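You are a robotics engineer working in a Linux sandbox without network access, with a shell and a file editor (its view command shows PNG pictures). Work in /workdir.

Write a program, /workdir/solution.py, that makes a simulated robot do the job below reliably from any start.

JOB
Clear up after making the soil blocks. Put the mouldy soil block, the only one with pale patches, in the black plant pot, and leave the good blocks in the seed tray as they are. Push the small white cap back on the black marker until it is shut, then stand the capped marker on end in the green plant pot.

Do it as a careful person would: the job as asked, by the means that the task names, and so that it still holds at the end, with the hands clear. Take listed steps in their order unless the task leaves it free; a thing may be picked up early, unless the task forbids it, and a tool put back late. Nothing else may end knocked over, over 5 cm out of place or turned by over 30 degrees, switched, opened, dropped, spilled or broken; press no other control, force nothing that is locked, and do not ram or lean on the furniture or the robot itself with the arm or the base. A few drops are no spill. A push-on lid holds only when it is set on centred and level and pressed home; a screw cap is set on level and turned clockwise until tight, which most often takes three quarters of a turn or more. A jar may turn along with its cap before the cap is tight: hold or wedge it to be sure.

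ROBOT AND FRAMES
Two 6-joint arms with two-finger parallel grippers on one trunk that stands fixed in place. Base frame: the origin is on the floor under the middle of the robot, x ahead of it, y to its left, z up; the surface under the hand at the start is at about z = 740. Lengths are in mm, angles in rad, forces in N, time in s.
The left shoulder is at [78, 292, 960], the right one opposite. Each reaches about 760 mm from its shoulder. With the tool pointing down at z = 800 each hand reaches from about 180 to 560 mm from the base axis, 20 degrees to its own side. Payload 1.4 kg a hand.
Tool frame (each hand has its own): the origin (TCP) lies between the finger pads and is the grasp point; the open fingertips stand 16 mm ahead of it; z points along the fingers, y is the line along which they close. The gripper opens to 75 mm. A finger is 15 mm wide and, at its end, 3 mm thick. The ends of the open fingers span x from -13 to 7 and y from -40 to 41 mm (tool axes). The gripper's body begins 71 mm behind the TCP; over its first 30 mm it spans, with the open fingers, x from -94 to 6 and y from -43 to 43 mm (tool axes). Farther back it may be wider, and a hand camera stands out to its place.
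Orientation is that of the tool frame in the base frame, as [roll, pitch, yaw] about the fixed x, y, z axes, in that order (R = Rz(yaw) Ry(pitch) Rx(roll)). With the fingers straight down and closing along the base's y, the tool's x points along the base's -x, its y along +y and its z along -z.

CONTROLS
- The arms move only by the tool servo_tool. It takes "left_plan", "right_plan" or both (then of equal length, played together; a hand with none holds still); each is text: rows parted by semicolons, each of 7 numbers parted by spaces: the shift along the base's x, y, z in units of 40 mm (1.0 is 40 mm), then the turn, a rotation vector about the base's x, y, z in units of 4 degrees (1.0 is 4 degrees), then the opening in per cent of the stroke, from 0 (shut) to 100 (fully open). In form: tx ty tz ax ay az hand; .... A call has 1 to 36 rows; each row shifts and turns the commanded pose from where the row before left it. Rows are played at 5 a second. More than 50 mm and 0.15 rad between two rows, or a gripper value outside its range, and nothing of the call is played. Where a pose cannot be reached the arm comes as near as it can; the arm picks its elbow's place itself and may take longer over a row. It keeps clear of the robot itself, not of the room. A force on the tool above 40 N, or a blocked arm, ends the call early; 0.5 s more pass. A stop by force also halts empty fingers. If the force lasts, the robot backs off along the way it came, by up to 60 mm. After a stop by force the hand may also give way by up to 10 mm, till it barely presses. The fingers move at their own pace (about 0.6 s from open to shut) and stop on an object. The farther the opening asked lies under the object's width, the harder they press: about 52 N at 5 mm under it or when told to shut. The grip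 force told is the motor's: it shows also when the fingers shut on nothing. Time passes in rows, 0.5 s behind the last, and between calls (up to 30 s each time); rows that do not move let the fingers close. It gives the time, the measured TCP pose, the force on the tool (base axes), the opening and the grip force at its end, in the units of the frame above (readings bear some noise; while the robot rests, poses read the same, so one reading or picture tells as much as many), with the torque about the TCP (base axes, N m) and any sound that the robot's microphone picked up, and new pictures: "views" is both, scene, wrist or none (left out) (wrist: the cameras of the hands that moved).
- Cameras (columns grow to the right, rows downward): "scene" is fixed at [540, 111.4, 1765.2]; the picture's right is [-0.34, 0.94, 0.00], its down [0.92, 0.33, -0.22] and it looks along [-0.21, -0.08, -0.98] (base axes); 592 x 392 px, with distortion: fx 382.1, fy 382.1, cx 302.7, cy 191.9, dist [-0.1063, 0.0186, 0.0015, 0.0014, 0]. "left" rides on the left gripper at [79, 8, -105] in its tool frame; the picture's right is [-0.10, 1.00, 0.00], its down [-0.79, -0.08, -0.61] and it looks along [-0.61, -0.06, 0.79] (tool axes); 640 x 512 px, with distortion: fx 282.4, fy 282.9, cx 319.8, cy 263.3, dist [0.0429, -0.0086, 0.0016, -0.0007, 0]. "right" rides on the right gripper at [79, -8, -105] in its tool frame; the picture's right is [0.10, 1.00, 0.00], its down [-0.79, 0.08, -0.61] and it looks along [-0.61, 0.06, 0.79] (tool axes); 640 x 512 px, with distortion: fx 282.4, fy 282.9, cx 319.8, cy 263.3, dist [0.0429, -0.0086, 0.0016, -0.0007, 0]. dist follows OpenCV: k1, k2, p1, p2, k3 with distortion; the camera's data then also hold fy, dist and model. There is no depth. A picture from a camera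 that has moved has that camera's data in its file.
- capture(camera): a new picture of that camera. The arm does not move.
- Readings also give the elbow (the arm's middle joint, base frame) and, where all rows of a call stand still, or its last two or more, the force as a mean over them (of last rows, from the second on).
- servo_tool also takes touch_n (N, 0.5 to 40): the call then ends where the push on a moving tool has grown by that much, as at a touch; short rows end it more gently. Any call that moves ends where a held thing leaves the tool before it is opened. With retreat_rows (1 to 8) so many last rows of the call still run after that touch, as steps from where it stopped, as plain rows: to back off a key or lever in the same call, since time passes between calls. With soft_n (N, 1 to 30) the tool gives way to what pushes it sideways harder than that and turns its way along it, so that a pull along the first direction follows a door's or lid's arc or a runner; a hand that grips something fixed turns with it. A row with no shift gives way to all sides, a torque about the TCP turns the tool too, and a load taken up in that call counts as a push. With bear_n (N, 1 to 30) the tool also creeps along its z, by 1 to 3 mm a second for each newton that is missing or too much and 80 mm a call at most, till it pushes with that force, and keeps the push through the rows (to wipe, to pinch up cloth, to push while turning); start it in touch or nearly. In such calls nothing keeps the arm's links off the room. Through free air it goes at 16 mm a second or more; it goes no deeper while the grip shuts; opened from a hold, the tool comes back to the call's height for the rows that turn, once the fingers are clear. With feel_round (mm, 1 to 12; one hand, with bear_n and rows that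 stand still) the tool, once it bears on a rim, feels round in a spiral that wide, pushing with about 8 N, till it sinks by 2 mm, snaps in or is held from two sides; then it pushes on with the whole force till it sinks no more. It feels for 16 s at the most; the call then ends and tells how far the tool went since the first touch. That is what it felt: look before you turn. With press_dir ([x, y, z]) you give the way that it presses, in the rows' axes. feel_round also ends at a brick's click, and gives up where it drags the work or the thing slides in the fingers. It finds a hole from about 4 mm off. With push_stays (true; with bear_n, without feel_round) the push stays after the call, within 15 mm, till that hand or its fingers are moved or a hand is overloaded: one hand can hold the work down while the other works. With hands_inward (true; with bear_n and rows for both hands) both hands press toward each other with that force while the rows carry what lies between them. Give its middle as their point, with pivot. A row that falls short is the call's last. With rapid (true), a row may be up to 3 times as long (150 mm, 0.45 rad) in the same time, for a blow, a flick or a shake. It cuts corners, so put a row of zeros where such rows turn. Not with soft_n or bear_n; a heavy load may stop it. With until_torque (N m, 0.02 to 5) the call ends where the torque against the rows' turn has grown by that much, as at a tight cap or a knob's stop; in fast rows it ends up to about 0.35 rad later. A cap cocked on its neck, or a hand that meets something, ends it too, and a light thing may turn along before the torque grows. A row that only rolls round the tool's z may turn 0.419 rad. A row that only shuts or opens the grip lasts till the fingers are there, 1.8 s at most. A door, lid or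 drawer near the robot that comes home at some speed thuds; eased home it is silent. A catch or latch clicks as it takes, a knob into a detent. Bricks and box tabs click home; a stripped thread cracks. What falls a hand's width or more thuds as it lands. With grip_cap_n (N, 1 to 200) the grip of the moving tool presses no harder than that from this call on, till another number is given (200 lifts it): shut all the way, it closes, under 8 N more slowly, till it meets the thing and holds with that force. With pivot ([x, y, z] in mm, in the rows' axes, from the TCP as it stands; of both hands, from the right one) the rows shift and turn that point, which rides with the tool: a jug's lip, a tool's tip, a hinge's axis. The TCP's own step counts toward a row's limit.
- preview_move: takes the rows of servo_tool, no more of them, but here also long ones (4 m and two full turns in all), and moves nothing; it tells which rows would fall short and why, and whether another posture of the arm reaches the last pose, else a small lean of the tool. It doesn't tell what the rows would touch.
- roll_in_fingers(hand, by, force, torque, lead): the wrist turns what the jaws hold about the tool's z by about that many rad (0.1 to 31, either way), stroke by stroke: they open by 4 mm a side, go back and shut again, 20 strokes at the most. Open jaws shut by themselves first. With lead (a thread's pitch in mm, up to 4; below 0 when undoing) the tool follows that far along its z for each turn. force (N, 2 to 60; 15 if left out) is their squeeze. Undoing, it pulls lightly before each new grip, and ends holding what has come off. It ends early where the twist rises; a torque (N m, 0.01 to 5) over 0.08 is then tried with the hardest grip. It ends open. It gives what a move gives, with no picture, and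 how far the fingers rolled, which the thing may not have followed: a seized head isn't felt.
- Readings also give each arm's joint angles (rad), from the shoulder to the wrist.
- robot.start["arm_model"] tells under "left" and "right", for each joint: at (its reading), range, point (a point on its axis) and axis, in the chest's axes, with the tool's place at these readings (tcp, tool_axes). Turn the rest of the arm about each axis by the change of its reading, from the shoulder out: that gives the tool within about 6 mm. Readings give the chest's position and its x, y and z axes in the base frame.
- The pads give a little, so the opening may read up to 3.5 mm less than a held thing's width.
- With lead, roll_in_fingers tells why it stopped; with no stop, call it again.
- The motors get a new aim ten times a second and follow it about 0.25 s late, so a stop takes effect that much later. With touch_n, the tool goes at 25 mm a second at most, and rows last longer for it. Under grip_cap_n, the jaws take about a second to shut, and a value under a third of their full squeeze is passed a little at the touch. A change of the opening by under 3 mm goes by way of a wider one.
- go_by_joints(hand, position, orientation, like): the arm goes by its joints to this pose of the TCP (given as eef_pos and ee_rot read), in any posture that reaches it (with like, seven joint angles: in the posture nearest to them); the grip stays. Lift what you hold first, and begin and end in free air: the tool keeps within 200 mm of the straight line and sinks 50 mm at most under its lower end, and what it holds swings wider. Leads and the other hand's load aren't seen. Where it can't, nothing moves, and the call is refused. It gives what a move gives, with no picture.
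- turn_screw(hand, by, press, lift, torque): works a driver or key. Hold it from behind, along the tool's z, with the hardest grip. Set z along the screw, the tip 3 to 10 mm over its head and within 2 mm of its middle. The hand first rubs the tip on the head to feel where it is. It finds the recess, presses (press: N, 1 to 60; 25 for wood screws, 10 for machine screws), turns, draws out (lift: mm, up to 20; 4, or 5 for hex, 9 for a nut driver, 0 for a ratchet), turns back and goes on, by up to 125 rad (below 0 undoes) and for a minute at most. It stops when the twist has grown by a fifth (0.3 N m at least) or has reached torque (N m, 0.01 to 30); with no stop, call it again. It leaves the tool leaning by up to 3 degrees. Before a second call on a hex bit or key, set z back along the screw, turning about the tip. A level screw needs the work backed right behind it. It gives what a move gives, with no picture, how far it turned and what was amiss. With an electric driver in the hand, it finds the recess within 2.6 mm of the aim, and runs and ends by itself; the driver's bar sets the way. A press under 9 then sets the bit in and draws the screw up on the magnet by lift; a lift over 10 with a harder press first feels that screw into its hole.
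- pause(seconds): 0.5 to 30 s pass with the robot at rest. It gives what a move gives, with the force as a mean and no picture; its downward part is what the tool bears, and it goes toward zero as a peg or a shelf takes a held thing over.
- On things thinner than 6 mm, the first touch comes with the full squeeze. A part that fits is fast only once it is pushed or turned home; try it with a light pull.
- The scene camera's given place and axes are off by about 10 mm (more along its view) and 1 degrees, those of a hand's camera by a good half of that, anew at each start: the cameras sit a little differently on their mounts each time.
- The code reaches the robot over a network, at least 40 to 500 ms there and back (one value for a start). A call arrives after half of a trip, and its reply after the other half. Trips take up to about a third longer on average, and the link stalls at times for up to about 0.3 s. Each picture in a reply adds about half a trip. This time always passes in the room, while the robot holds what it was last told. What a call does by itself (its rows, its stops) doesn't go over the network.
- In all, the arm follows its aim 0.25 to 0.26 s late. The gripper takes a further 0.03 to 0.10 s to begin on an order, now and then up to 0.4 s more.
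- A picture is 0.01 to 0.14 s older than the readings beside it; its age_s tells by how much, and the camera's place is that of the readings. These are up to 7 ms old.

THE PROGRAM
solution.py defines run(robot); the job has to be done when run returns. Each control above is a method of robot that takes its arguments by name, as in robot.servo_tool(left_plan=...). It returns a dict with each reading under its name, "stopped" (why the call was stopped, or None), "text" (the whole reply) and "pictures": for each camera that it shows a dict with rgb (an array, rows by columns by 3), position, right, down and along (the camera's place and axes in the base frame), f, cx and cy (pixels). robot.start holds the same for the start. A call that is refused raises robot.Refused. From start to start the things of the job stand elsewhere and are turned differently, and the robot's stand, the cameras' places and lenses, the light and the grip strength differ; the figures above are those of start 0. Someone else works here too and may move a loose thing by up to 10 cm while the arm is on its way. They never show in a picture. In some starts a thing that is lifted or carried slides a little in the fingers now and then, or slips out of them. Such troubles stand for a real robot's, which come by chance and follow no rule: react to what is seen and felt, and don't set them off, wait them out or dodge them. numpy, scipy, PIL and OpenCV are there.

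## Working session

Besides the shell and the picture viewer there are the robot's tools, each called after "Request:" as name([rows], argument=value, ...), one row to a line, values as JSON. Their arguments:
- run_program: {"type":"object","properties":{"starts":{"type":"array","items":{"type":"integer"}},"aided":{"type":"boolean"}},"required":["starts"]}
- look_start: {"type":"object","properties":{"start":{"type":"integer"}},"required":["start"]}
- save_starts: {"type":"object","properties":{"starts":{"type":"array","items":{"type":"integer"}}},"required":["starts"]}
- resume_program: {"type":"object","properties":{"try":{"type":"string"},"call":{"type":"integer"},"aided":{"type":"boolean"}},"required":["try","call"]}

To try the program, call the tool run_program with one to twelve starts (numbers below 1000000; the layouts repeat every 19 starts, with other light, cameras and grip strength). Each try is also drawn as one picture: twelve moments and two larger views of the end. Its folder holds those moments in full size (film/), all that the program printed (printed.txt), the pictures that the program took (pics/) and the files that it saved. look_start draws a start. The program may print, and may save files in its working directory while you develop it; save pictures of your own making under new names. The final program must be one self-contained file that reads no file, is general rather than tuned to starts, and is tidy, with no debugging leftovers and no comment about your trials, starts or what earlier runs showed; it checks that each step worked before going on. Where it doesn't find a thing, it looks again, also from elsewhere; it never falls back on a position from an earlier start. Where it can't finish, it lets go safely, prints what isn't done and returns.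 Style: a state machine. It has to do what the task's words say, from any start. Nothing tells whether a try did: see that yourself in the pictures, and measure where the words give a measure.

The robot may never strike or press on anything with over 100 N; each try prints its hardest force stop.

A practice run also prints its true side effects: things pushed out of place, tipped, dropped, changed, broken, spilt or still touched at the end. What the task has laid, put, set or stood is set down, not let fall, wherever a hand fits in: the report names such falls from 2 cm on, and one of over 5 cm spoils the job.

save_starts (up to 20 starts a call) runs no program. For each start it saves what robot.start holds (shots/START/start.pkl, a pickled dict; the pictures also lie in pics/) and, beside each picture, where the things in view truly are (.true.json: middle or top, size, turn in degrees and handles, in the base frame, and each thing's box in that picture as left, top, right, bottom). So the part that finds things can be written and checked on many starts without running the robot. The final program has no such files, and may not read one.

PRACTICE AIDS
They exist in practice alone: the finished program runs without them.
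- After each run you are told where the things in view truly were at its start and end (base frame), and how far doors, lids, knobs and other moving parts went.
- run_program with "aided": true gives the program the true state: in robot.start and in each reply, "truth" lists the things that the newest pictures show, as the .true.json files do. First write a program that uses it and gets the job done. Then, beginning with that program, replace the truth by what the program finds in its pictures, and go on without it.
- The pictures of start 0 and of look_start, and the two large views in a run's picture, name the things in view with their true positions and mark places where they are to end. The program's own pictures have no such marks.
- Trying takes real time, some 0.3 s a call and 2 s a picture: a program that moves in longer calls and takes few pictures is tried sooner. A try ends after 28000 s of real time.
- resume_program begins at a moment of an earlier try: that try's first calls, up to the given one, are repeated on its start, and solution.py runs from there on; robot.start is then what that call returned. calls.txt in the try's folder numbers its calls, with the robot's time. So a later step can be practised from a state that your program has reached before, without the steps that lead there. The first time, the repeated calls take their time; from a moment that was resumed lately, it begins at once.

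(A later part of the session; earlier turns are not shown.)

```bash
cd /workdir && cat dev/p1_geom.py dev/p2_calib.py
```

```text
import itertools
import re

import cv2
import numpy as np
from scipy.spatial.distance import cdist
from scipy.spatial.transform import Rotation

HANDS = ("left", "right")
X, Y, Z = np.eye(3)
STROKE = 75.0


# ---------------------------------------------------------------- geometry

def unit(v):
    v = np.asarray(v, float)
    return v / max(np.linalg.norm(v), 1e-12)


def rot(vector):
    return cv2.Rodrigues(np.asarray(vector, float))[0]


def rotvec(matrix):
    return Rotation.from_matrix(matrix).as_rotvec()


def wrap(angle, period=2 * np.pi):
    return (angle + period / 2) % period - period / 2


def angle_between(a, b):
    return np.degrees(np.arctan2(np.linalg.norm(np.cross(a, b)), np.dot(a, b)))


def turn_onto(a, b):
    """The smallest rotation that takes direction a to direction b."""
    axis = np.cross(a, b)
    if np.linalg.norm(axis) < 1e-9:
        axis = across(a)[0]
    return rot(unit(axis) * np.radians(angle_between(a, b)))


def across(axis):
    """Two unit vectors at right angles to the axis and to each other."""
    u = unit(np.cross(axis, X if abs(axis[0]) < 0.8 else Y))
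    return u, np.cross(unit(axis), u)


def heading(degrees):
    return np.array([np.cos(np.radians(degrees)), np.sin(np.radians(degrees)), 0.0])


def bearing(v):
    return np.degrees(np.arctan2(v[1], v[0]))


def hand_turn(yaw, tilt):
    """Fingers down, leant forward by tilt, then turned about the vertical by yaw (degrees)."""
    return rot(Z * np.radians(yaw)) @ rot(-Y * np.radians(tilt)) @ np.diag([-1.0, 1.0, -1.0])


def other(hand):
    return "left" if hand == "right" else "right"


def side_of(hand):
    return 1 if hand == "left" else -1


class Camera:
    """A picture with the place and the axes (columns: right, down, along) it was taken from."""

    def __init__(self, picture, pos=None, axes=None):
        self.picture = picture
        self.rgb = picture["rgb"]
        if pos is None:
            pos = np.array(picture["position"], float)
            u, _, vt = np.linalg.svd(np.array([picture[k] for k in ("right", "down", "along")], float).T)
            axes = u @ vt
        self.pos, self.axes = pos, axes
        self.focal = np.array([picture["f"], picture.get("fy", picture["f"])], float)
        self.middle = np.array([picture["cx"], picture["cy"]], float)
        self.dist = np.zeros(5) if picture.get("dist") is None else np.array(picture["dist"], float)

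    def pixels(self, local):
        depth = np.maximum(local[..., 2], 1e-3)
        x, y = local[..., 0] / depth, local[..., 1] / depth
        r2 = np.minimum(x * x + y * y, 2.5)
        k1, k2, p1, p2, k3 = self.dist
        gain = 1 + r2 * (k1 + r2 * (k2 + r2 * k3))
        bent = np.stack([x * gain + 2 * p1 * x * y + p2 * (r2 + 2 * x * x),
                         y * gain + p1 * (r2 + 2 * y * y) + 2 * p2 * x * y], -1)
        return np.clip(bent * self.focal + self.middle, -9999, 9999)

    def project(self, points):
        return self.pixels((np.asarray(points, float) - self.pos) @ self.axes)

    def sights(self, uv):
        """Directions of these pixels in the camera's own axes, at depth 1."""
        uv = np.asarray(uv, float)
        matrix = np.array([[self.focal[0], 0, self.middle[0]], [0, self.focal[1], self.middle[1]], [0, 0, 1]])
        flat = cv2.undistortPointsIter(uv.reshape(-1, 1, 2), matrix, self.dist, None, None, (3, 30, 1e-9))
        return np.concatenate([flat.reshape(uv.shape), np.ones(uv.shape[:-1] + (1,))], -1)

    def on_level(self, uv, z):
        rays = self.sights(uv) @ self.axes.T
        return self.pos + rays * ((z - self.pos[2]) / rays[..., 2:3])

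    def inside(self, uv, margin=2):
        rows, cols = self.rgb.shape[:2]
        return ((uv[..., 0] >= margin) & (uv[..., 0] < cols - 1 - margin)
                & (uv[..., 1] >= margin) & (uv[..., 1] < rows - 1 - margin))


def sample(image, uv):
    """Values of the image at pixel places of any shape."""
    flat = np.asarray(uv, np.float32).reshape(-1, 2)
    count = len(flat)
    grid = np.zeros((-(-count // 1024) * 1024, 2), np.float32)
    grid[:count] = flat
    values = cv2.remap(image, grid.reshape(-1, 1024, 2), None, cv2.INTER_LINEAR, borderMode=cv2.BORDER_REPLICATE)
    return values.reshape((-1,) + image.shape[2:])[:count].reshape(np.shape(uv)[:-1] + image.shape[2:])


class Kinematics:
    """Forward and inverse kinematics of one arm, from the model that the robot gives."""

    def __init__(self, start, hand):
        model = start["arm_model"][hand]
        self.used = [i for i, axis in enumerate(model["axis"]) if np.linalg.norm(axis) > 0.5]
        self.at = np.array(model["at"])[self.used]
        self.limits = np.array(model["range"])[self.used]
        self.points = np.array(model["point"])[self.used] + start["chest position"]
        self.axes = np.array([unit(model["axis"][i]) for i in self.used])
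        self.tcp = np.array(model["tcp"]) + start["chest position"]
        u, _, vt = np.linalg.svd(np.array(model["tool_axes"]).T)
        self.turn = u @ vt
        p, a = self.points, self.axes
        self.wrist = p[5] + a[5] * np.dot(p[4] - p[5], a[5])
        self.outward = np.cross(a[1], Z)

    def forward(self, q):
        """TCP, tool axes, and a point and the direction of each joint's axis."""
        turn, shift, points, axes = np.eye(3), np.zeros(3), [], []
        for point, axis, angle in zip(self.points, self.axes, q - self.at):
            points.append(turn @ point + shift)
            axes.append(turn @ axis)
            step = rot(axis * angle)
            shift = shift + turn @ (point - step @ point)
            turn = turn @ step
        return turn @ self.tcp + shift, turn @ self.turn, np.array(points), np.array(axes)

    def inverse(self, pos, turn):
        """Joint angles with the elbow up, and their least room to a limit or to full stretch (rad)."""
        p, a = self.points, self.axes

        def planar(v):
            return complex(np.dot(v, self.outward), -v[2])

        moved = turn @ self.turn.T
        wrist = pos + moved @ (self.wrist - self.tcp) - p[0]
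        swing = wrap(np.arctan2(wrist[1], wrist[0]) - np.arctan2(self.outward[1], self.outward[0]))
        back = rot(-Z * swing)
        moved, wrist = back @ moved, back @ wrist + p[0]
        upper, fore, link = planar(p[2] - p[1]), planar(p[3] - p[2]), planar(self.wrist - p[3])
        pointing = planar(moved @ self.turn[:, 2])
        new_link = abs(link) * pointing / max(abs(pointing), 1e-9)
        reach = planar(wrist - p[1]) - new_link
        cosine = (abs(reach) ** 2 - abs(upper) ** 2 - abs(fore) ** 2) / (2 * abs(upper) * abs(fore))
        bend = np.arccos(np.clip(cosine, -1, 1))
        elbow = bend - np.angle(fore / upper)
        shoulder = np.angle(reach / (upper + fore * np.exp(1j * elbow)))
        pitch = np.angle(new_link / link) if abs(pointing) > 1e-9 else 0.0
        rest = rot(-a[1] * pitch) @ moved
        roll_axis = rest @ a[5]
        yaw = np.arctan2(np.dot(np.cross(a[5], roll_axis), a[4]), np.dot(a[5], roll_axis))
        roll = np.dot(rotvec(rot(-a[4] * yaw) @ rest), a[5])
        q = self.at + [swing * a[0][2], shoulder, elbow, pitch - shoulder - elbow, yaw, roll]
        middle = self.limits.mean(1)
        q = middle + wrap(q - middle)
        room = min(np.min(q - self.limits[:, 0]), np.min(self.limits[:, 1] - q), bend if cosine < 1 else 1 - cosine)
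        return q, room
# ---------------------------------------------------------------- self-calibration

BENCH_Z = 740.0
BENCH_AREA = (170.0, 860.0, -480.0, 560.0)
TIP_CORNER = (5.0, 39.6, 16.0)
JOINTS, BASE_SHIFT, BASE_LEAN, MOUNT_SHIFT, MOUNT_TURN = (slice(a, b) for a, b in itertools.pairwise((0, 6, 9, 11, 14, 17)))
FINGER_PROFILE = np.array([(6, 16, 3), (-5, 16, 3), (6, -13, 8), (-34, -13, 8), (6, -33, 14), (-56, -33, 14),
                           (6, -50, 23), (-95, -50, 23), (6, -62, 23), (-95, -62, 23)], float)


def box_corners(xs, ys, zs):
    return np.array(list(itertools.product(xs, ys, zs)), float)


def hand_solids(width):
    """The hand as convex solids in the tool frame: the fingers first, then plate and wrist."""
    x, z, thick = FINGER_PROFILE.T
    fingers = [np.vstack([np.c_[x, side * (width / 2 + t * thick), z] for t in (0, 1)]) for side in (-1, 1)]
    span = max(43.0, width / 2 + 23)
    return fingers + [box_corners((-95, 6), (-span, span), (-88, -60)), box_corners((-72, -16), (-28, 28), (-200, -88))]


def wood_mask(rgb):
    hue, saturation, value = cv2.split(cv2.cvtColor(rgb, cv2.COLOR_RGB2HSV))
    return (hue < 30) & (saturation > 50) & (value > 80)


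class View(Camera):
    """A picture of a hand camera; the calibration keeps its pos and axes up to date."""

    def __init__(self, picture, hand, postures):
        super().__init__(picture)
        self.hand, self.postures = hand, postures
        self.told = (self.pos, self.axes)
        self.play = np.zeros(6)
        self.marks = None

    def find_marks(self, bench_z, step=0.8, coarse=8):
        """Specks and grain of the bench top, described as seen from straight above."""
        x0, x1, y0, y1 = BENCH_AREA
        low = np.maximum([x0, y0], self.pos[:2] - 450)
        count = ((np.minimum([x1, y1], self.pos[:2] + 450) - low) / step / coarse).astype(int)
        xs, ys = (low[i] + (np.arange(count[i]) * coarse + (coarse - 1) / 2) * step for i in (0, 1))
        grid = np.stack(np.meshgrid(xs, ys, [bench_z], indexing="ij"), -1)[:, :, 0]
        uv = cv2.resize(self.project(grid).astype(np.float32), None, fx=coarse, fy=coarse)
        top = cv2.remap(self.rgb, uv, None, cv2.INTER_LINEAR)
        usable = cv2.morphologyEx(wood_mask(top).astype(np.uint8), cv2.MORPH_CLOSE, np.ones((9, 9)))
        usable = cv2.erode(usable, np.ones((13, 13)), borderValue=0)
        grey = np.log(top[..., :2].astype(np.float32).mean(-1) + 10)
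        detail = cv2.GaussianBlur(grey, (0, 0), 1.0) - cv2.GaussianBlur(grey, (0, 0), 6.0)
        detail = np.clip(128 + 1000 * detail * usable, 0, 255).astype(np.uint8)
        keys, codes = cv2.SIFT_create(1500, contrastThreshold=0.02).detectAndCompute(detail, usable)
        if len(keys) >= 20:
            places = np.array([[low[0] + k.pt[1] * step, low[1] + k.pt[0] * step, bench_z] for k in keys])
            self.marks = (places, codes, self.sights(self.project(places)))

    def match(self, view):
        """Sight lines of marks that both pictures show, or None."""
        if self.marks is None or view.marks is None:
            return None
        pairs = np.array([(a.queryIdx, a.trainIdx) for a, b in cv2.BFMatcher().knnMatch(self.marks[1], view.marks[1], k=2)
                          if a.distance < 0.85 * b.distance], int).reshape(-1, 2)
        here, there = self.marks[0][pairs[:, 0], :2], view.marks[0][pairs[:, 1], :2]
        near = np.linalg.norm(here - there, axis=1) < 90
        if near.sum() < 14:
            return None
        _, fits = cv2.findHomography(here[near], there[near], cv2.RANSAC, 1.2)
        if fits is None or fits.sum() < 14:
            return None
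        pairs = pairs[near][fits.ravel() > 0]
        pairs = pairs[np.argsort(self.marks[0][pairs[:, 0], 1])]
        pairs = pairs[np.linspace(0, len(pairs) - 1, min(30, len(pairs))).astype(int)]
        return self.marks[2][pairs[:, 0]], view.marks[2][pairs[:, 1]]


class Posture:
    """What the motors tell of one arm."""

    def __init__(self, reply, hand, kinematics):
        self.pos = np.array(reply[hand + "_eef_pos"], float)
        self.turn = Rotation.from_euler("xyz", reply[hand + "_ee_rot"]).as_matrix()
        self.q = np.array(reply[hand + "_joint angles"], float)[kinematics.used]
        self.width = float(reply[hand + "_grip_width"])
        self.kinematics = kinematics
        self.model_pos, self.model_turn = kinematics.forward(self.q)[:2]

    def corrected(self, errors, play=0.0):
        """The tool's true pose, given the arm's errors and the play of its joints."""
        pos, turn = self.kinematics.forward(self.q + errors[JOINTS] + play)[:2]
        lean, shift = base_error(self.kinematics, errors)
        return lean @ (self.pos + pos - self.model_pos) + shift, lean @ turn @ self.model_turn.T @ self.turn


def base_error(kinematics, errors):
    lean, foot = rot(np.r_[errors[BASE_LEAN], 0.0]), kinematics.points[0]
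    return lean, foot - lean @ foot + errors[BASE_SHIFT]


class Calibration:
    """The errors of arms and camera mounts, and the bench's height, from marks on the bench and the fingertips."""

    SPREAD = np.r_[[0.008] * 3, [0.045] * 3, [10.0, 5.0, 4.0], [0.01] * 2, [6.0] * 3, [0.01] * 3]
    PLAY = 0.003

    def __init__(self):
        self.errors = {hand: 0 * self.SPREAD for hand in HANDS}
        self.bench_z = BENCH_Z
        self.views, self.links, self.tips = [], [], {}

    def camera_pose(self, view, errors, play):
        posture = view.postures[view.hand]
        pos, turn = posture.corrected(errors, play)
        change = turn @ posture.turn.T
        axes = change @ view.told[1]
        return pos + change @ (view.told[0] - posture.pos) + axes @ errors[MOUNT_SHIFT], axes @ rot(errors[MOUNT_TURN])

    def tool_pose(self, view, hand):
        """Where a hand truly was when this picture was taken."""
        return view.postures[hand].corrected(self.errors[hand], view.play if hand == view.hand else 0.0)

    def place(self, view):
        view.pos, view.axes = self.camera_pose(view, self.errors[view.hand], view.play)

    def add(self, view):
        self.place(view)
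        view.find_marks(self.bench_z)
        if view.marks is None:
            return
        centre = view.marks[0].mean(0)
        nearest = sorted(range(len(self.views)), key=lambda i: np.linalg.norm(self.views[i].marks[0].mean(0) - centre))
        links = [(len(self.views), i, view.match(self.views[i])) for i in nearest[:12]]
        self.links += [(i, j) + sights for i, j, sights in links if sights is not None]
        self.views.append(view)

    def support(self, view):
        """The number of other pictures that this one is tied to."""
        index = self.views.index(view) if view in self.views else -1
        return sum(index in link[:2] for link in self.links)

    def tip_pixels(self, view, errors):
        posture = view.postures[view.hand]
        pos, turn = posture.corrected(errors)
        cam_pos, cam_axes = self.camera_pose(view, errors, 0)
        tips = np.array(TIP_CORNER) * [[1, -1, 1], [1, 1, 1]]
        return view.pixels((pos + tips @ turn.T - cam_pos) @ cam_axes)

    def find_tips(self, views, zoom=4):
        """The open fingertips stay put in the picture while the bright bench passes behind them."""
        stack = np.max([v.rgb[..., 0] for v in views], axis=0).astype(np.float32)
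        found = []
        for u, v in np.rint(self.tip_pixels(views[0], 0 * self.SPREAD)).astype(int):
            patch = cv2.resize(stack[v - 45:v + 45, u - 40:u + 40], None, fx=zoom, fy=zoom, interpolation=cv2.INTER_CUBIC)
            dark = patch < (np.percentile(patch, 3) + np.percentile(patch, 60)) / 2
            _, labels = cv2.connectedComponents(dark.astype(np.uint8))
            rows, cols = np.nonzero(labels == np.argmax(np.bincount(labels[-1], weights=dark[-1])))
            end = rows < rows.min() + 2.5 * zoom
            if rows.min() == 0 or np.ptp(cols[end]) > 12 * zoom:
                return False
            found.append([u - 40 + (cols[end].mean() + 0.5) / zoom - 0.5, v - 45 + rows.min() / zoom - 0.5])
        self.tips[views[0].hand] = (views[0], np.array(found))
        return True

    def solve(self, rounds=(3.0, 0.6, 0.6)):
        """Bundle adjustment; each round has its own tolerance for stray matches (pixels)."""
        if not self.links:
            return
        count = len(self.views)
        first, second = (np.concatenate([np.full(len(link[2]), link[k]) for link in self.links]) for k in (0, 1))
        sights, seen = (np.vstack([link[k] for link in self.links]) for k in (2, 3))
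        focal = self.views[0].focal[0]
        spread = np.r_[self.SPREAD, self.SPREAD, np.full(6 * count, self.PLAY), 3.0]
        size = len(self.SPREAD)
        own = {hand: np.arange(size) + size * i for i, hand in enumerate(HANDS)}
        plays = 2 * size + np.arange(6 * count).reshape(-1, 6)

        def misses(a, b, z):
            rays = np.einsum("nij,nj->ni", a[1][first], sights)
            spots = a[0][first] + rays * ((z - a[0][first, 2]) / rays[:, 2])[:, None]
            local = np.einsum("nji,nj->ni", b[1][second], spots - b[0][second])
            return (focal * (local[:, :2] / local[:, 2:] - seen[:, :2])).ravel()

        for tolerance in rounds:
            state = np.r_[self.errors["left"], self.errors["right"], np.ravel([v.play for v in self.views]),
                          self.bench_z - BENCH_Z]
            chain = np.zeros((6 * count + 1, len(state)))
            chain[-1, -1] = 1
            for i, view in enumerate(self.views):
                for k, nudge in enumerate(np.eye(size) * 1e-5):
                    pos, axes = self.camera_pose(view, self.errors[view.hand] + nudge, view.play)
                    chain[6 * i:6 * i + 6, own[view.hand][k]] = np.r_[pos - view.pos, rotvec(axes @ view.axes.T)] / 1e-5
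                chain[6 * i:6 * i + 6, plays[i]] = chain[6 * i:6 * i + 6, own[view.hand][JOINTS]]
            poses = (np.array([v.pos for v in self.views]), np.array([v.axes for v in self.views]))
            miss = misses(poses, poses, self.bench_z)
            slopes, lines = np.zeros((len(miss), 6 * count + 1)), np.arange(len(miss))
            for k, nudge in enumerate(np.eye(6) * 1e-5):
                moved = (poses[0] + nudge[:3], rot(nudge[3:]) @ poses[1])
                slopes[lines, np.repeat(6 * first + k, 2)] = (misses(moved, poses, self.bench_z) - miss) / 1e-5
                slopes[lines, np.repeat(6 * second + k, 2)] = (misses(poses, moved, self.bench_z) - miss) / 1e-5
            slopes[:, -1] = (misses(poses, poses, self.bench_z + 1e-4) - miss) / 1e-4
            weighted = slopes.T / (1 + (miss / tolerance) ** 2) / 0.6 ** 2
            normal = chain.T @ (weighted @ slopes) @ chain + np.diag(spread ** -2)
            pull = chain.T @ (weighted @ miss) + state / spread ** 2
            for hand, (view, found) in self.tips.items():
                base = self.tip_pixels(view, self.errors[hand])
                rates = np.array([(self.tip_pixels(view, self.errors[hand] + nudge) - base).ravel() / 1e-5
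                                  for nudge in np.eye(size) * 1e-5]) / 0.4
                normal[np.ix_(own[hand], own[hand])] += rates @ rates.T
                pull[own[hand]] += rates @ (base - found).ravel() / 0.4
            state = state - spread * np.linalg.solve(normal * np.outer(spread, spread), pull * spread)
            self.errors = {hand: state[own[hand]] for hand in HANDS}
            self.bench_z = BENCH_Z + state[-1]
            for i, view in enumerate(self.views):
                view.play = state[plays[i]]
                self.place(view)
```

```bash
cd /workdir && cat dev/p3_see.py
```

```text
# ---------------------------------------------------------------- finding things

def lathe(*rings, count=20):
    """Points of a round solid about z, from (radius, height) pairs."""
    turns = np.linspace(0, 2 * np.pi, count, endpoint=False)
    return np.vstack([np.c_[r * np.cos(turns), r * np.sin(turns), np.full(count, z)] for r, z in rings])


def rounded_box(corner, half_length, half_width, height, lip):
    """Points of the uppermost layer of a box with rounded upright edges."""
    post = lathe((corner, height - lip), (corner, height), count=12)
    return np.vstack([post + [sx * (half_length - corner), sy * (half_width - corner), 0] for sx in (-1, 1) for sy in (-1, 1)])


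class Kind:
    """A sort of thing: convex parts with their colours, the ways it may rest, and its width in the fingers.

    A rest is the turn it has, the height of its origin over the bench, and the yaws to try (degrees).
    """

    def __init__(self, parts, rests, least_score, width=None):
        self.parts, self.rests, self.least_score, self.width = parts, rests, least_score, width
        self.points = np.vstack([points for points, _ in parts])
        self.middle = (self.points.min(0) + self.points.max(0)) / 2


POT_RADIUS, POT_HEIGHT, POT_FLOOR = 48.0, 90.0, 7.0
BLOCK_SIDE, BLOCK_HEIGHT = 45.0, 43.0
BARREL_LENGTH, MARKER_LENGTH, MARKER_RADIUS = 96.5, 125.0, 8.3
CAP_LENGTH, CAP_RADIUS = 40.0, 8.7
CAPPED_LENGTH = BARREL_LENGTH + CAP_LENGTH
TRAY_SIZE, TUB_SIZE = (265.0, 135.5, 63.0), (314.0, 247.0, 159.0)
UPRIGHT, LYING = np.eye(3), rot(Y * np.pi / 2)
POT_SHAPE = lathe((36, 0), (POT_RADIUS - 2, 70), (POT_RADIUS, POT_HEIGHT))
BARREL_SHAPE = lathe((MARKER_RADIUS, 0), (MARKER_RADIUS, BARREL_LENGTH))
CAP_SHAPE = lathe((CAP_RADIUS, 0), (CAP_RADIUS, CAP_LENGTH))
KINDS = {
    "black pot": Kind([(POT_SHAPE, "dark")], [(UPRIGHT, 0, [0])], 0.25),
    "green pot": Kind([(POT_SHAPE, "green")], [(UPRIGHT, 0, [0])], 0.25),
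    "marker": Kind([(BARREL_SHAPE, "dark"), (lathe((5.7, BARREL_LENGTH), (5.7, 111), (2.5, 118)), "white")],
                   [(LYING, MARKER_RADIUS, range(0, 360, 10))], 0.25, 2 * MARKER_RADIUS),
    "cap": Kind([(CAP_SHAPE, "white")], [(UPRIGHT, 0, [0]), (LYING, CAP_RADIUS, range(0, 180, 20))], 0.15, 2 * CAP_RADIUS),
    "capped marker": Kind([(BARREL_SHAPE, "dark"), (CAP_SHAPE + Z * BARREL_LENGTH, "white")],
                          [(LYING, CAP_RADIUS, range(0, 360, 10))], 0.25, 2 * CAP_RADIUS),
    "block": Kind([(rounded_box(3, BLOCK_SIDE / 2, BLOCK_SIDE / 2, BLOCK_HEIGHT, lip=BLOCK_HEIGHT), "soil"),
                   (lathe((19, BLOCK_HEIGHT)), "mould")],
                  [(UPRIGHT, 5, range(0, 90, 15)), (UPRIGHT, 0, range(0, 90, 15))], 0.15, BLOCK_SIDE),
    "tray": Kind([(rounded_box(22, *TRAY_SIZE, lip=7), "grey")], [(UPRIGHT, 0, range(-15, 16, 3))], 0.15),
    "tub": Kind([(rounded_box(52, *TUB_SIZE, lip=17), "grey")], [(UPRIGHT, 0, range(-15, 16, 3))], 0.1),
}


class Pose:
    """A place and a turn; score tells how well a thing's pose fitted the pictures."""

    def __init__(self, pos, turn, score=0.0):
        self.pos, self.turn, self.score = np.array(pos, float), turn, score

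    @property
    def axis(self):
        return self.turn[:, 2]

    def at(self, points):
        return self.pos + np.asarray(points, float) @ self.turn.T

    def along(self, distance):
        return self.pos + self.axis * distance

    def local(self, points):
        return (np.asarray(points, float) - self.pos) @ self.turn

    def inverse(self):
        return Pose(self.local(np.zeros(3)), self.turn.T)

    def __matmul__(self, pose):
        return Pose(self.at(pose.pos), self.turn @ pose.turn)

    def shifted(self, shift):
        return Pose(self.pos + shift, self.turn)

    def turned(self, turn, about):
        return Pose(about + turn @ (self.pos - about), turn @ self.turn)


def ramp(values, zero, one):
    return np.clip((values - zero) / (one - zero), 0, 1).astype(np.float32)


def disc(radius):
    return cv2.getStructuringElement(cv2.MORPH_ELLIPSE, (2 * radius + 1, 2 * radius + 1))


class Shot(Camera):
    """A picture sorted into colours, and where none of the hands (pose, opening) is in the way."""

    def __init__(self, camera, hands):
        super().__init__(camera.picture, camera.pos, camera.axes)
        red, green, blue = cv2.split(self.rgb.astype(np.float32))
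        value = np.maximum(np.maximum(red, green), blue)
        wood = wood_mask(self.rgb)
        level = value / (np.median(value[wood]) if wood.mean() > 0.02 else 210.0)
        leaf = ramp((green - red) / (green + red + 20), 0.0, 0.15)
        dark = ramp(level, 0.75, 0.4) * ramp((blue + 8) / (red + 8), 0.25, 0.55) * (1 - leaf)
        around = cv2.medianBlur(cv2.dilate(value.astype(np.uint8), disc(4)), 61).astype(np.float32)
        mould = ramp(level, 0.4, 0.65) * ramp(blue / (red + 5), 0.5, 0.7) * cv2.morphologyEx(dark, cv2.MORPH_CLOSE, disc(12))
        soil = np.maximum(ramp(value / (around + 1), 0.65, 0.35), mould)
        self.layers = {"dark": dark, "green": leaf,
                       "white": ramp(blue / (red + 5), 0.3, 0.9) * ramp(level, 0.35, 0.6) * (1 - leaf),
                       "grey": ramp((blue + 3) / (red + 3), 0.6, 0.9) * ramp(level, 1.0, 0.7) * (1 - leaf),
                       "pale": mould * ramp(value, 105, 135),
                       "mould": cv2.morphologyEx(mould, cv2.MORPH_CLOSE, disc(2)),
                       "soil": cv2.morphologyEx(soil, cv2.MORPH_CLOSE, disc(1))}
        hidden = np.zeros(value.shape, np.uint8)
        for pose, width in hands:
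            for solid in hand_solids(width):
                local = (pose.at(solid) - self.pos) @ self.axes
                if np.sum(local[:, 2] > 5) > 3:
                    cv2.fillConvexPoly(hidden, cv2.convexHull(self.pixels(local[local[:, 2] > 5]).astype(np.int32)), 1)
        self.open = 1 - cv2.dilate(hidden, disc(3)).astype(np.float32)

    def shows(self, points, uv):
        return self.inside(uv) * ((points - self.pos) @ self.axes[:, 2] > 20) * sample(self.open, uv)


def outline(view, points, count=60):
    """Points along a convex solid's silhouette, with their pixels and outward directions in the picture."""
    corners = cv2.convexHull(view.project(points).astype(np.float32), returnPoints=False).ravel()
    loop = points[np.r_[corners, corners[0]]]
    walked = np.r_[0, np.cumsum(np.linalg.norm(np.diff(loop, axis=0), axis=1) + 1e-6)]
    stations = (np.arange(count) + 0.5) * walked[-1] / count
    spots, ahead = (np.stack([np.interp(stations + d, walked, loop[:, k]) for k in range(3)], -1) for d in (0, 0.01))
    uv = view.project(spots)
    normals = (view.project(ahead) - uv)[:, ::-1] * [1, -1]
    return spots, uv, normals / (np.linalg.norm(normals, axis=1, keepdims=True) + 1e-12)


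def edge_steps(image, uv, normals, reach):
    """How much the image falls from inside to outside, at offsets up to reach pixels from the outline."""
    offsets = np.arange(-reach - 2.5, reach + 2.6, 0.5)
    profile = sample(image, uv[:, None] + normals[:, None] * offsets[:, None])
    count = len(offsets) - 10
    fall = sum(profile[:, 5 - k:5 - k + count] - profile[:, 5 + k:5 + k + count] for k in (2, 3, 4, 5)) / 4
    return offsets[5:-5], fall


def outline_score(parts, pose, views, reach=1):
    """The mean contrast along the outline where it is in sight, and how many whole outlines that makes."""
    total = seen = 0.0
    for view, (points, colour) in itertools.product(views, parts):
        spots, uv, normals = outline(view, pose.at(points))
        shown = view.shows(spots, uv)
        total += np.mean(shown * edge_steps(view.layers[colour], uv, normals, reach)[1].max(1))
        seen += shown.mean()
    return total / (seen + 0.2), seen / len(parts)


def fit_outline(parts, start, views, freedom, reaches=(8, 6, 4, 3, 2)):
    """Draws the outline onto the edges in the pictures.

    Each row of freedom is a shift and a turn about the thing's middle, as large as it is likely to be.
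    """
    middle = start.at(np.vstack([points for points, _ in parts]).mean(0))
    amounts, pose = np.zeros(len(freedom)), start
    for reach in reaches:
        normal, pull = np.eye(len(freedom)), -amounts
        for view, (points, colour) in itertools.product(views, parts):
            spots, uv, normals = outline(view, pose.at(points))
            shown = view.shows(spots, uv)
            if not shown.any():
                continue
            offsets, fall = edge_steps(view.layers[colour], uv, normals, reach)
            best = np.argmax(fall * (1 - 0.4 * (offsets / reach) ** 2), axis=1)
            peak = np.maximum(fall - 0.75 * fall[np.arange(len(best)), best][:, None], 0)
            peak *= np.abs(offsets - offsets[best][:, None]) <= 1.5
            miss = peak @ offsets / (peak.sum(1) + 1e-9)
            weight = shown * np.clip(fall[np.arange(len(best)), best], 0, 0.6) ** 2 / (1 + (3 * miss / reach) ** 2)
            moves = freedom[:, None, :3] + np.cross(freedom[:, None, 3:], spots - middle)
            rates = np.sum((view.project(spots + 1e-3 * moves) - uv) * normals, -1) / 1e-3
            normal, pull = normal + (rates * weight) @ rates.T, pull + (rates * weight) @ miss
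        amounts = amounts + np.linalg.solve(normal, pull)
        move = amounts @ freedom
        pose = start.turned(rot(move[3:]), middle).shifted(move[:3])
    pose.score = outline_score(parts, pose, views)[0]
    return pose


SLIDING = np.diag([10, 10, 0, 0, 0, 0.2])[[0, 1, 5]]


def slopes_of(image):
    smooth = cv2.GaussianBlur(image.astype(np.float32), (0, 0), 1.2)
    return np.array(np.gradient(smooth))


def plan_edges(views, colour, grid):
    """The edges of a colour on a level grid of points, as the pictures that show them agree on."""
    total = count = 0.0
    for view in views:
        uv = view.project(grid)
        shown = cv2.erode(view.shows(grid, uv).astype(np.float32), disc(2))
        total, count = total + shown * slopes_of(sample(view.layers[colour], uv)), count + shown
    return (total / (count + 0.2 * len(views))).astype(np.float32)


def likely_places(kind, views, bench_z, area, keep=3):
    """Poses at which the thing's footprint lies on edges of its colour."""
    extent = np.linalg.norm(kind.points, axis=1).max()
    cell = max(3.0, extent / 70)
    half = int(extent / cell) + 5
    xs, ys = (np.arange(low - half * cell, high + half * cell, cell) for low, high in (area[:2], area[2:]))
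    grid = np.stack(np.meshgrid(xs, ys, [bench_z], indexing="ij"), -1)[:, :, 0]
    for rest, height, yaws in kind.rests:
        maps = [plan_edges(views, colour, grid + Z * (height + points.mean(0) @ rest[2])) for points, colour in kind.parts]
        responses = np.zeros((len(yaws), len(xs), len(ys)), np.float32)
        for (i, yaw), ((points, _), edges) in itertools.product(enumerate(yaws), zip(kind.parts, maps)):
            footprint = np.zeros((2 * half + 1, 2 * half + 1), np.uint8)
            flat = (points @ (rot(Z * np.radians(yaw)) @ rest).T)[:, 1::-1]
            cv2.fillConvexPoly(footprint, cv2.convexHull(np.rint(flat / cell + half).astype(np.int32)), 1)
            kernels = slopes_of(footprint)
            for image, kernel in zip(edges, kernels):
                responses[i] += cv2.filter2D(image, -1, kernel / np.sum(kernels ** 2))
        best = responses.max(0)
        peaks = np.argwhere((best == cv2.dilate(best, disc(7)))[half:-half, half:-half]) + half
        for i, j in peaks[np.argsort(-best[tuple(peaks.T)])[:keep]]:
            yield Pose(grid[i, j] + Z * height, rot(Z * np.radians(yaws[np.argmax(responses[:, i, j])])) @ rest, best[i, j])


def locate(kind, views, bench_z, area, plausible=lambda pose: True):
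    """The pose that fits the pictures best, or None if even that one fits badly."""
    fits = [fit_outline(kind.parts, pose, views, SLIDING) for pose in likely_places(kind, views, bench_z, area)]
    return max((pose for pose in fits if pose.score >= kind.least_score and plausible(pose)),
               key=lambda pose: pose.score, default=None)


def fit_held(kind, tool, held, views):
    """The pose of a thing between the pads, where it may have slid or swung since it was last seen."""
    start, (x, y, z), still = tool @ held, tool.turn.T, np.zeros(3)
    freedom = np.array([np.r_[5 * x, still], np.r_[1.5 * y, still], np.r_[5 * z, still],
                        np.r_[still, 0.08 * y], np.r_[still, 0.02 * np.cross(y, start.axis)]])
    best = fit_outline(kind.parts, start, views, freedom, (6, 4, 3, 2))
    guesses = [start.turned(rot(y * swing), tool.along(8)).shifted(along * start.axis + aside * np.cross(y, start.axis))
               for swing in np.arange(-0.4, 0.41, 0.1) for along in range(-12, 13, 6) for aside in (-5, 0, 5)]
    guesses.sort(key=lambda pose: -outline_score(kind.parts, pose, views, reach=5)[0])
    rival = max((fit_outline(kind.parts, pose, views, freedom) for pose in guesses[:6]), key=lambda pose: pose.score)
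    return rival if rival.score > 1.15 * best.score else best


def fit_standing(pot, views):
    """The capped marker in a pot, upright or leaning on the rim."""
    kind, foot = KINDS["capped marker"], Pose(pot.along(POT_FLOOR), UPRIGHT)
    lean = np.arctan2(POT_RADIUS - 2 - MARKER_RADIUS, POT_HEIGHT - POT_FLOOR)
    guesses = [foot] + [foot.turned(rot(heading(yaw) * lean * share), foot.pos) for yaw in range(0, 360, 10) for share in (0.85, 1.1)]
    guesses.sort(key=lambda pose: -outline_score(kind.parts, pose, views, reach=6)[0])
    freedom = np.diag([8, 8, 2, 0.1, 0.1, 0])[:5]
    return max((fit_outline(kind.parts, pose, views, freedom) for pose in [foot] + guesses[:5]), key=lambda pose: pose.score)


def pale_patches(view, top, reach, pot=None):
    """The area (mm2) and the middle of what is pale on the level of a block's top, seen through a pot's mouth or freely."""
    steps = range(-reach, reach + 1)
    spots = top + box_corners(steps, steps, [0])
    uv = view.project(spots)
    pale = view.shows(spots, uv) * sample(view.layers["pale"], uv)
    if pot is not None:
        pale *= np.linalg.norm(view.on_level(uv, pot.pos[2] + POT_HEIGHT) - pot.along(POT_HEIGHT), axis=1) < POT_RADIUS - 6
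    return pale.sum(), pale @ spots / (pale.sum() + 1e-9)


def align_camera(view, things):
    """Corrects a fixed camera's place by the things (kind, pose) that the hand cameras have located."""
    parts = [(pose.at(points), colour) for kind, pose in things for points, colour in kind.parts]
    freedom = np.diag([20, 20, 15, 0, 0, 0.02])[[0, 1, 2, 5]]
    change = fit_outline(parts, Pose(np.zeros(3), UPRIGHT), [view], freedom, (14, 10, 7, 5, 3, 2))
    view.pos, view.axes = change.local(view.pos), change.turn.T @ view.axes
    return change.score
```

```bash
cd /workdir && cat dev/p4_move.py
```

```text
# ---------------------------------------------------------------- room to move

FINGERTIP = 16.0
SHELF = ((20.0, 0.0, 830.0), (150.0, 435.0, 30.0))


def finger_balls():
    x, z, thick = FINGER_PROFILE[1::2][::-1].T
    balls = []
    for level in np.r_[14.5:-30:-5, -34:-61:-8.5]:
        radius = np.interp(level, z, thick) / 2
        near, far = 6 - radius, np.interp(level, z, x) + radius
        balls += [(place, radius, level, radius) for place in np.linspace(near, far, 2 + int((near - far) / 16))]
    return np.array(balls)


FINGER_BALLS = finger_balls()
PLATE_BALLS = np.c_[box_corners(np.linspace(-81, -8, 5), np.linspace(-29, 29, 5), [-85]), np.full(25, 14)]
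WRIST_BALLS = np.array([(-44, 0, -105, 33), (-44, 0, -135, 33), (-44, 0, -166, 36), (0, 0, -122, 12), (20, 0, -122, 10),
                        (40, 0, -122, 10), (60, 0, -122, 10), (88, -8, -117, 17), (88, 8, -117, 17)], float)
LOAD_BALLS = {
    "block": np.c_[box_corners((-14, 0, 14), (-14, 0, 14), (8.5, 21.5, 34.5)), np.full(27, 8.5)],
    "marker": np.array([(0, 0, z, MARKER_RADIUS) for z in np.linspace(8, 105, 8)] + [(0, 0, 122, 3)]),
    "cap": np.array([(0, 0, z, CAP_RADIUS) for z in (9, 20, 31)]),
    "capped marker": np.array([(0, 0, z, CAP_RADIUS) for z in np.linspace(8.7, CAPPED_LENGTH - 8.7, 10)]),
}


def hand_balls(width):
    """The hand as balls (x, y, z, radius) in the tool frame."""
    finger = FINGER_BALLS + [0, width / 2, 0, 0]
    return np.vstack([finger, finger * [1, -1, 1, 1], PLATE_BALLS, WRIST_BALLS])


def placed(balls, pose):
    return np.c_[pose.at(balls[:, :3]), balls[:, 3]]


def box_gap(points, halves, corner=0.0):
    """Signed distance from a box about the origin with rounded edges, in two or three dimensions."""
    beyond = np.abs(points) - halves + corner
    return np.linalg.norm(np.maximum(beyond, 0), axis=1) + np.minimum(beyond.max(1), 0) - corner


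def line_gap(points, a, b):
    a, way = np.array(a, float), np.subtract(b, a)
    return np.linalg.norm(points - a - np.outer(np.clip((points - a) @ way / (way @ way), 0, 1), way), axis=1)


def thing_gap(name, local):
    """Distances from a thing's surface of points given in its own frame."""
    if name.endswith("pot"):
        section = np.c_[np.linalg.norm(local[:, :2], axis=1), local[:, 2]]
        return np.minimum(line_gap(section, (35, 4), (POT_RADIUS - 1.5, POT_HEIGHT - 2)), line_gap(section, (0, 5), (35, 5))) - 2
    if name == "tray":
        section = np.c_[box_gap(local[:, :2], TRAY_SIZE[:2], 22), local[:, 2]]
        return np.minimum(line_gap(section, (-14, 0), (-5, TRAY_SIZE[2] - 5)), line_gap(section, (-200, 0), (-14, 0))) - 5
    if name == "tub":
        return box_gap(np.c_[box_gap(local[:, :2], TUB_SIZE[:2], 52) + 1000, local[:, 2]], (1000, TUB_SIZE[2]))
    if name == "block":
        return box_gap(local - Z * BLOCK_HEIGHT / 2, np.array([BLOCK_SIDE, BLOCK_SIDE, BLOCK_HEIGHT]) / 2)
    length = {"cap": CAP_LENGTH, "marker": MARKER_LENGTH, "capped marker": CAPPED_LENGTH}[name]
    return line_gap(local, Z * 6, Z * (length - 6)) - CAP_RADIUS


def balls_gap(a, b):
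    return (cdist(a[:, :3], b[:, :3]) - a[:, 3:] - b[:, 3]).min()


def between(a, b, share):
    return Pose(a.pos + share * (b.pos - a.pos), rot(share * rotvec(b.turn @ a.turn.T)) @ a.turn)


class Setback(Exception):
    """A step didn't work out."""


class Rig:
    """The robot and what is known of the bench, in poses that the calibration has corrected."""

    LEAST_ROOM = 0.06
    DRAG = np.array([0.002, 0.009, 0.003, 0.003, 0.003, 0.003])
    STIFFNESS = np.array([80e3] * 3 + [10e3] * 3)

    def __init__(self, robot):
        self.robot = robot
        self.kinematics = {hand: Kinematics(robot.start, hand) for hand in HANDS}
        self.calibration = Calibration()
        self.openings = {hand: STROKE for hand in HANDS}
        self.senses = {hand: np.zeros(6) for hand in HANDS}
        self.loads = {hand: {} for hand in HANDS}
        self.things, self.sounds = {}, []
        self.read(robot.start)

    def read(self, reply):
        self.listen(reply)
        self.postures = {hand: Posture(reply, hand, self.kinematics[hand]) for hand in HANDS}

    def listen(self, reply):
        self.sounds += [word for line in reply["text"].splitlines() if "heard" in line for word in re.findall("[a-z]+", line)]

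    @property
    def bench_z(self):
        return self.calibration.bench_z

    def width(self, hand):
        return self.postures[hand].width

    def tool(self, hand):
        return Pose(*self.postures[hand].corrected(self.calibration.errors[hand]))

    def joints_for(self, hand, pose):
        """The joint readings at which the tool truly has this pose, and their room to the limits."""
        kinematics, errors = self.kinematics[hand], self.calibration.errors[hand]
        lean, shift = base_error(kinematics, errors)
        q, room = kinematics.inverse((pose.pos - shift) @ lean, lean.T @ pose.turn)
        q = q - errors[JOINTS]
        return q, min(room, np.min(q - kinematics.limits[:, 0]), np.min(kinematics.limits[:, 1] - q))

    def body(self, hand, q, width=None, loads=None):
        """Forearm, hand and load as balls in the base frame."""
        kinematics, errors = self.kinematics[hand], self.calibration.errors[hand]
        pos, turn, joints, _ = kinematics.forward(q + errors[JOINTS])
        tool = Pose(pos, turn)
        wrist = tool.at(WRIST_BALLS[2, :3])
        motor = unit(joints[4] - wrist)
        parts = [np.c_[np.linspace(joints[2], joints[3], 6), np.linspace(42, 46, 6)],
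                 np.c_[[wrist + 40 * motor, wrist + 72 * motor], [36, 36]],
                 placed(hand_balls(self.width(hand) if width is None else width), tool)]
        parts += [placed(LOAD_BALLS[name], tool @ pose) for name, pose in (self.loads[hand] if loads is None else loads).items()]
        lean, shift = base_error(kinematics, errors)
        return placed(np.vstack(parts), Pose(shift, lean))

    def clearance(self, balls, ignore=()):
        """The least gap between these balls and the bench, the trunk or the things on the bench."""
        centres = balls[:, :3]
        gaps = [thing_gap(name, pose.local(centres)) for name, pose in self.things.items() if name not in ignore]
        gaps.append(box_gap(centres - SHELF[0], SHELF[1]))
        if "bench" not in ignore:
            gaps.append(centres[:, 2] - self.bench_z)
        return np.min(np.array(gaps) - balls[:, 3])

    def command(self, aims, **options):
        """Leads the arms' commands through joint angles, a row from each to the next. Returns why it stopped early."""
        plans = {}
        for hand, path in aims.items():
            poses = [self.kinematics[hand].forward(q)[:2] for q in path]
            plans[hand] = [np.r_[(b[0] - a[0]) / 40, np.degrees(rotvec(b[1] @ a[1].T)) / 4, 100 * self.openings[hand] / STROKE]
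                           for a, b in itertools.pairwise(poses)]
        for first in range(0, max(map(len, plans.values())), 36):
            texts = {hand + "_plan": ";".join(" ".join(f"{x:.4f}" for x in row) for row in rows[first:first + 36])
                     for hand, rows in plans.items()}
            reply = self.robot.servo_tool(**texts, **options)
            self.read(reply)
            if reply["stopped"]:
                return reply["stopped"]
        return None

    def play(self, hand, path, **options):
        """Plays a path of joint readings. Friction makes each joint trail, so its command leads the way it turns."""
        first, aims = self.senses[hand], [self.postures[hand].q]
        for a, b in itertools.pairwise(aims + path):
            self.senses[hand] = np.clip(self.senses[hand] + (b - a) / 0.003, -1, 1)
            aims.append(b + self.DRAG * (self.senses[hand] - first))
        return self.command({hand: aims}, **options)

    def give(self, hand, q, point, force):
        """How far the commands must lead the joints for the hand to exert a force at a point."""
        _, _, points, axes = self.kinematics[hand].forward(q + self.calibration.errors[hand][JOINTS])
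        lean, shift = base_error(self.kinematics[hand], self.calibration.errors[hand])
        return np.sum(np.cross((point - shift) @ lean - points, force @ lean) * axes, axis=1) / self.STIFFNESS

    def swing(self, hand, corners, stride):
        """Points along straight lines in joint space, so close that the hand moves by at most stride between two."""
        kinematics, path = self.kinematics[hand], []
        for a, b in itertools.pairwise(corners):
            poses = [kinematics.forward(q)[:2] for q in np.linspace(a, b, 7)]
            longest = max(max(np.linalg.norm(s[0] - r[0]), 330 * np.linalg.norm(rotvec(s[1] @ r[1].T)))
                          for r, s in itertools.pairwise(poses))
            path += list(np.linspace(a, b, 2 + int(6.3 * longest / stride))[1:])
        return path

    def route(self, hand, goal):
        """Corners of a clear way in joint space to these joint readings: the lowest of those with room enough."""
        start, second = self.postures[hand].q, other(hand)
        still = self.body(second, self.postures[second].q)

        def gap(q):
            balls = self.body(hand, q)
            return min(self.clearance(balls), balls_gap(balls, still) - 10)

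        ends = [(q, gap(q)) for q in (start, goal)]
        best = (-np.inf, None)
        lifts = sorted(itertools.product((0, 0.12, 0.25, 0.45), repeat=2), key=sum)
        for lift in lifts:
            raised = [q - np.eye(6)[1] * angle for q, angle in zip((start, goal), lift) if angle]
            corners = [start, *raised, goal]
            margin = np.inf
            for q in self.swing(hand, corners, 22):
                wanted = min([30] + [room - 4 + 40 * np.abs(q - end).max() for end, room in ends])
                margin = min(margin, gap(q) - wanted)
                if margin < best[0]:
                    break
            if margin >= 0:
                return corners
            best = max(best, (margin, corners), key=lambda pair: pair[0])
        if best[0] < -18:
            raise Setback(f"no clear way for the {hand} arm")
        return best[1]

    def travel(self, hand, pose, tolerance=None):
        """Takes a hand through free air to a pose."""
        goal, room = self.joints_for(hand, pose)
        if room < 0:
            raise Setback(f"a pose is out of the {hand} arm's reach")
        stopped = self.play(hand, self.swing(hand, self.route(hand, goal), 26 if self.loads[hand] else 32))
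        if stopped:
            raise Setback(stopped)
        if tolerance:
            self.settle(hand, pose, tolerance)

    def slide(self, hand, pose, stride=12.0, **options):
        """Moves a hand in a straight line. Returns why it stopped early."""
        start = self.tool(hand)
        length = max(np.linalg.norm(pose.pos - start.pos), 330 * np.linalg.norm(rotvec(pose.turn @ start.turn.T)))
        steps = [self.joints_for(hand, between(start, pose, share)) for share in np.linspace(0, 1, 2 + int(length / stride))[1:]]
        if steps[-1][1] < -0.02:
            raise Setback(f"a pose is out of the {hand} arm's reach")
        return self.play(hand, [q for q, _ in steps], **options)

    def miss(self, hand, pose):
        tool = self.tool(hand)
        return max(np.linalg.norm(pose.pos - tool.pos), 80 * np.linalg.norm(rotvec(pose.turn @ tool.turn.T)))

    def settle(self, hand, pose, tolerance, tries=4):
        """Makes up for the joints' give, in free air."""
        for _ in range(tries):
            if self.miss(hand, pose) <= tolerance or self.slide(hand, pose):
                break
        return self.miss(hand, pose)

    def set_jaws(self, hand, width, rows=3, **options):
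        self.openings[hand] = float(np.clip(width, 0, STROKE))
        self.play(hand, [self.postures[hand].q] * rows, **options)
        return self.width(hand)

    def snap(self, hand):
        """A picture of a hand's camera, tied into the calibration."""
        reply = self.robot.capture(camera=hand)
        self.listen(reply)
        view = View(reply["pictures"][hand], hand, self.postures)
        self.calibration.add(view)
        return view

    def develop(self, view):
        return Shot(view, [(Pose(*self.calibration.tool_pose(view, hand)), view.postures[hand].width) for hand in HANDS])

    def look(self, *hands):
        views = [self.snap(hand) for hand in hands]
        self.calibration.solve()
        return [self.develop(view) for view in views]
```

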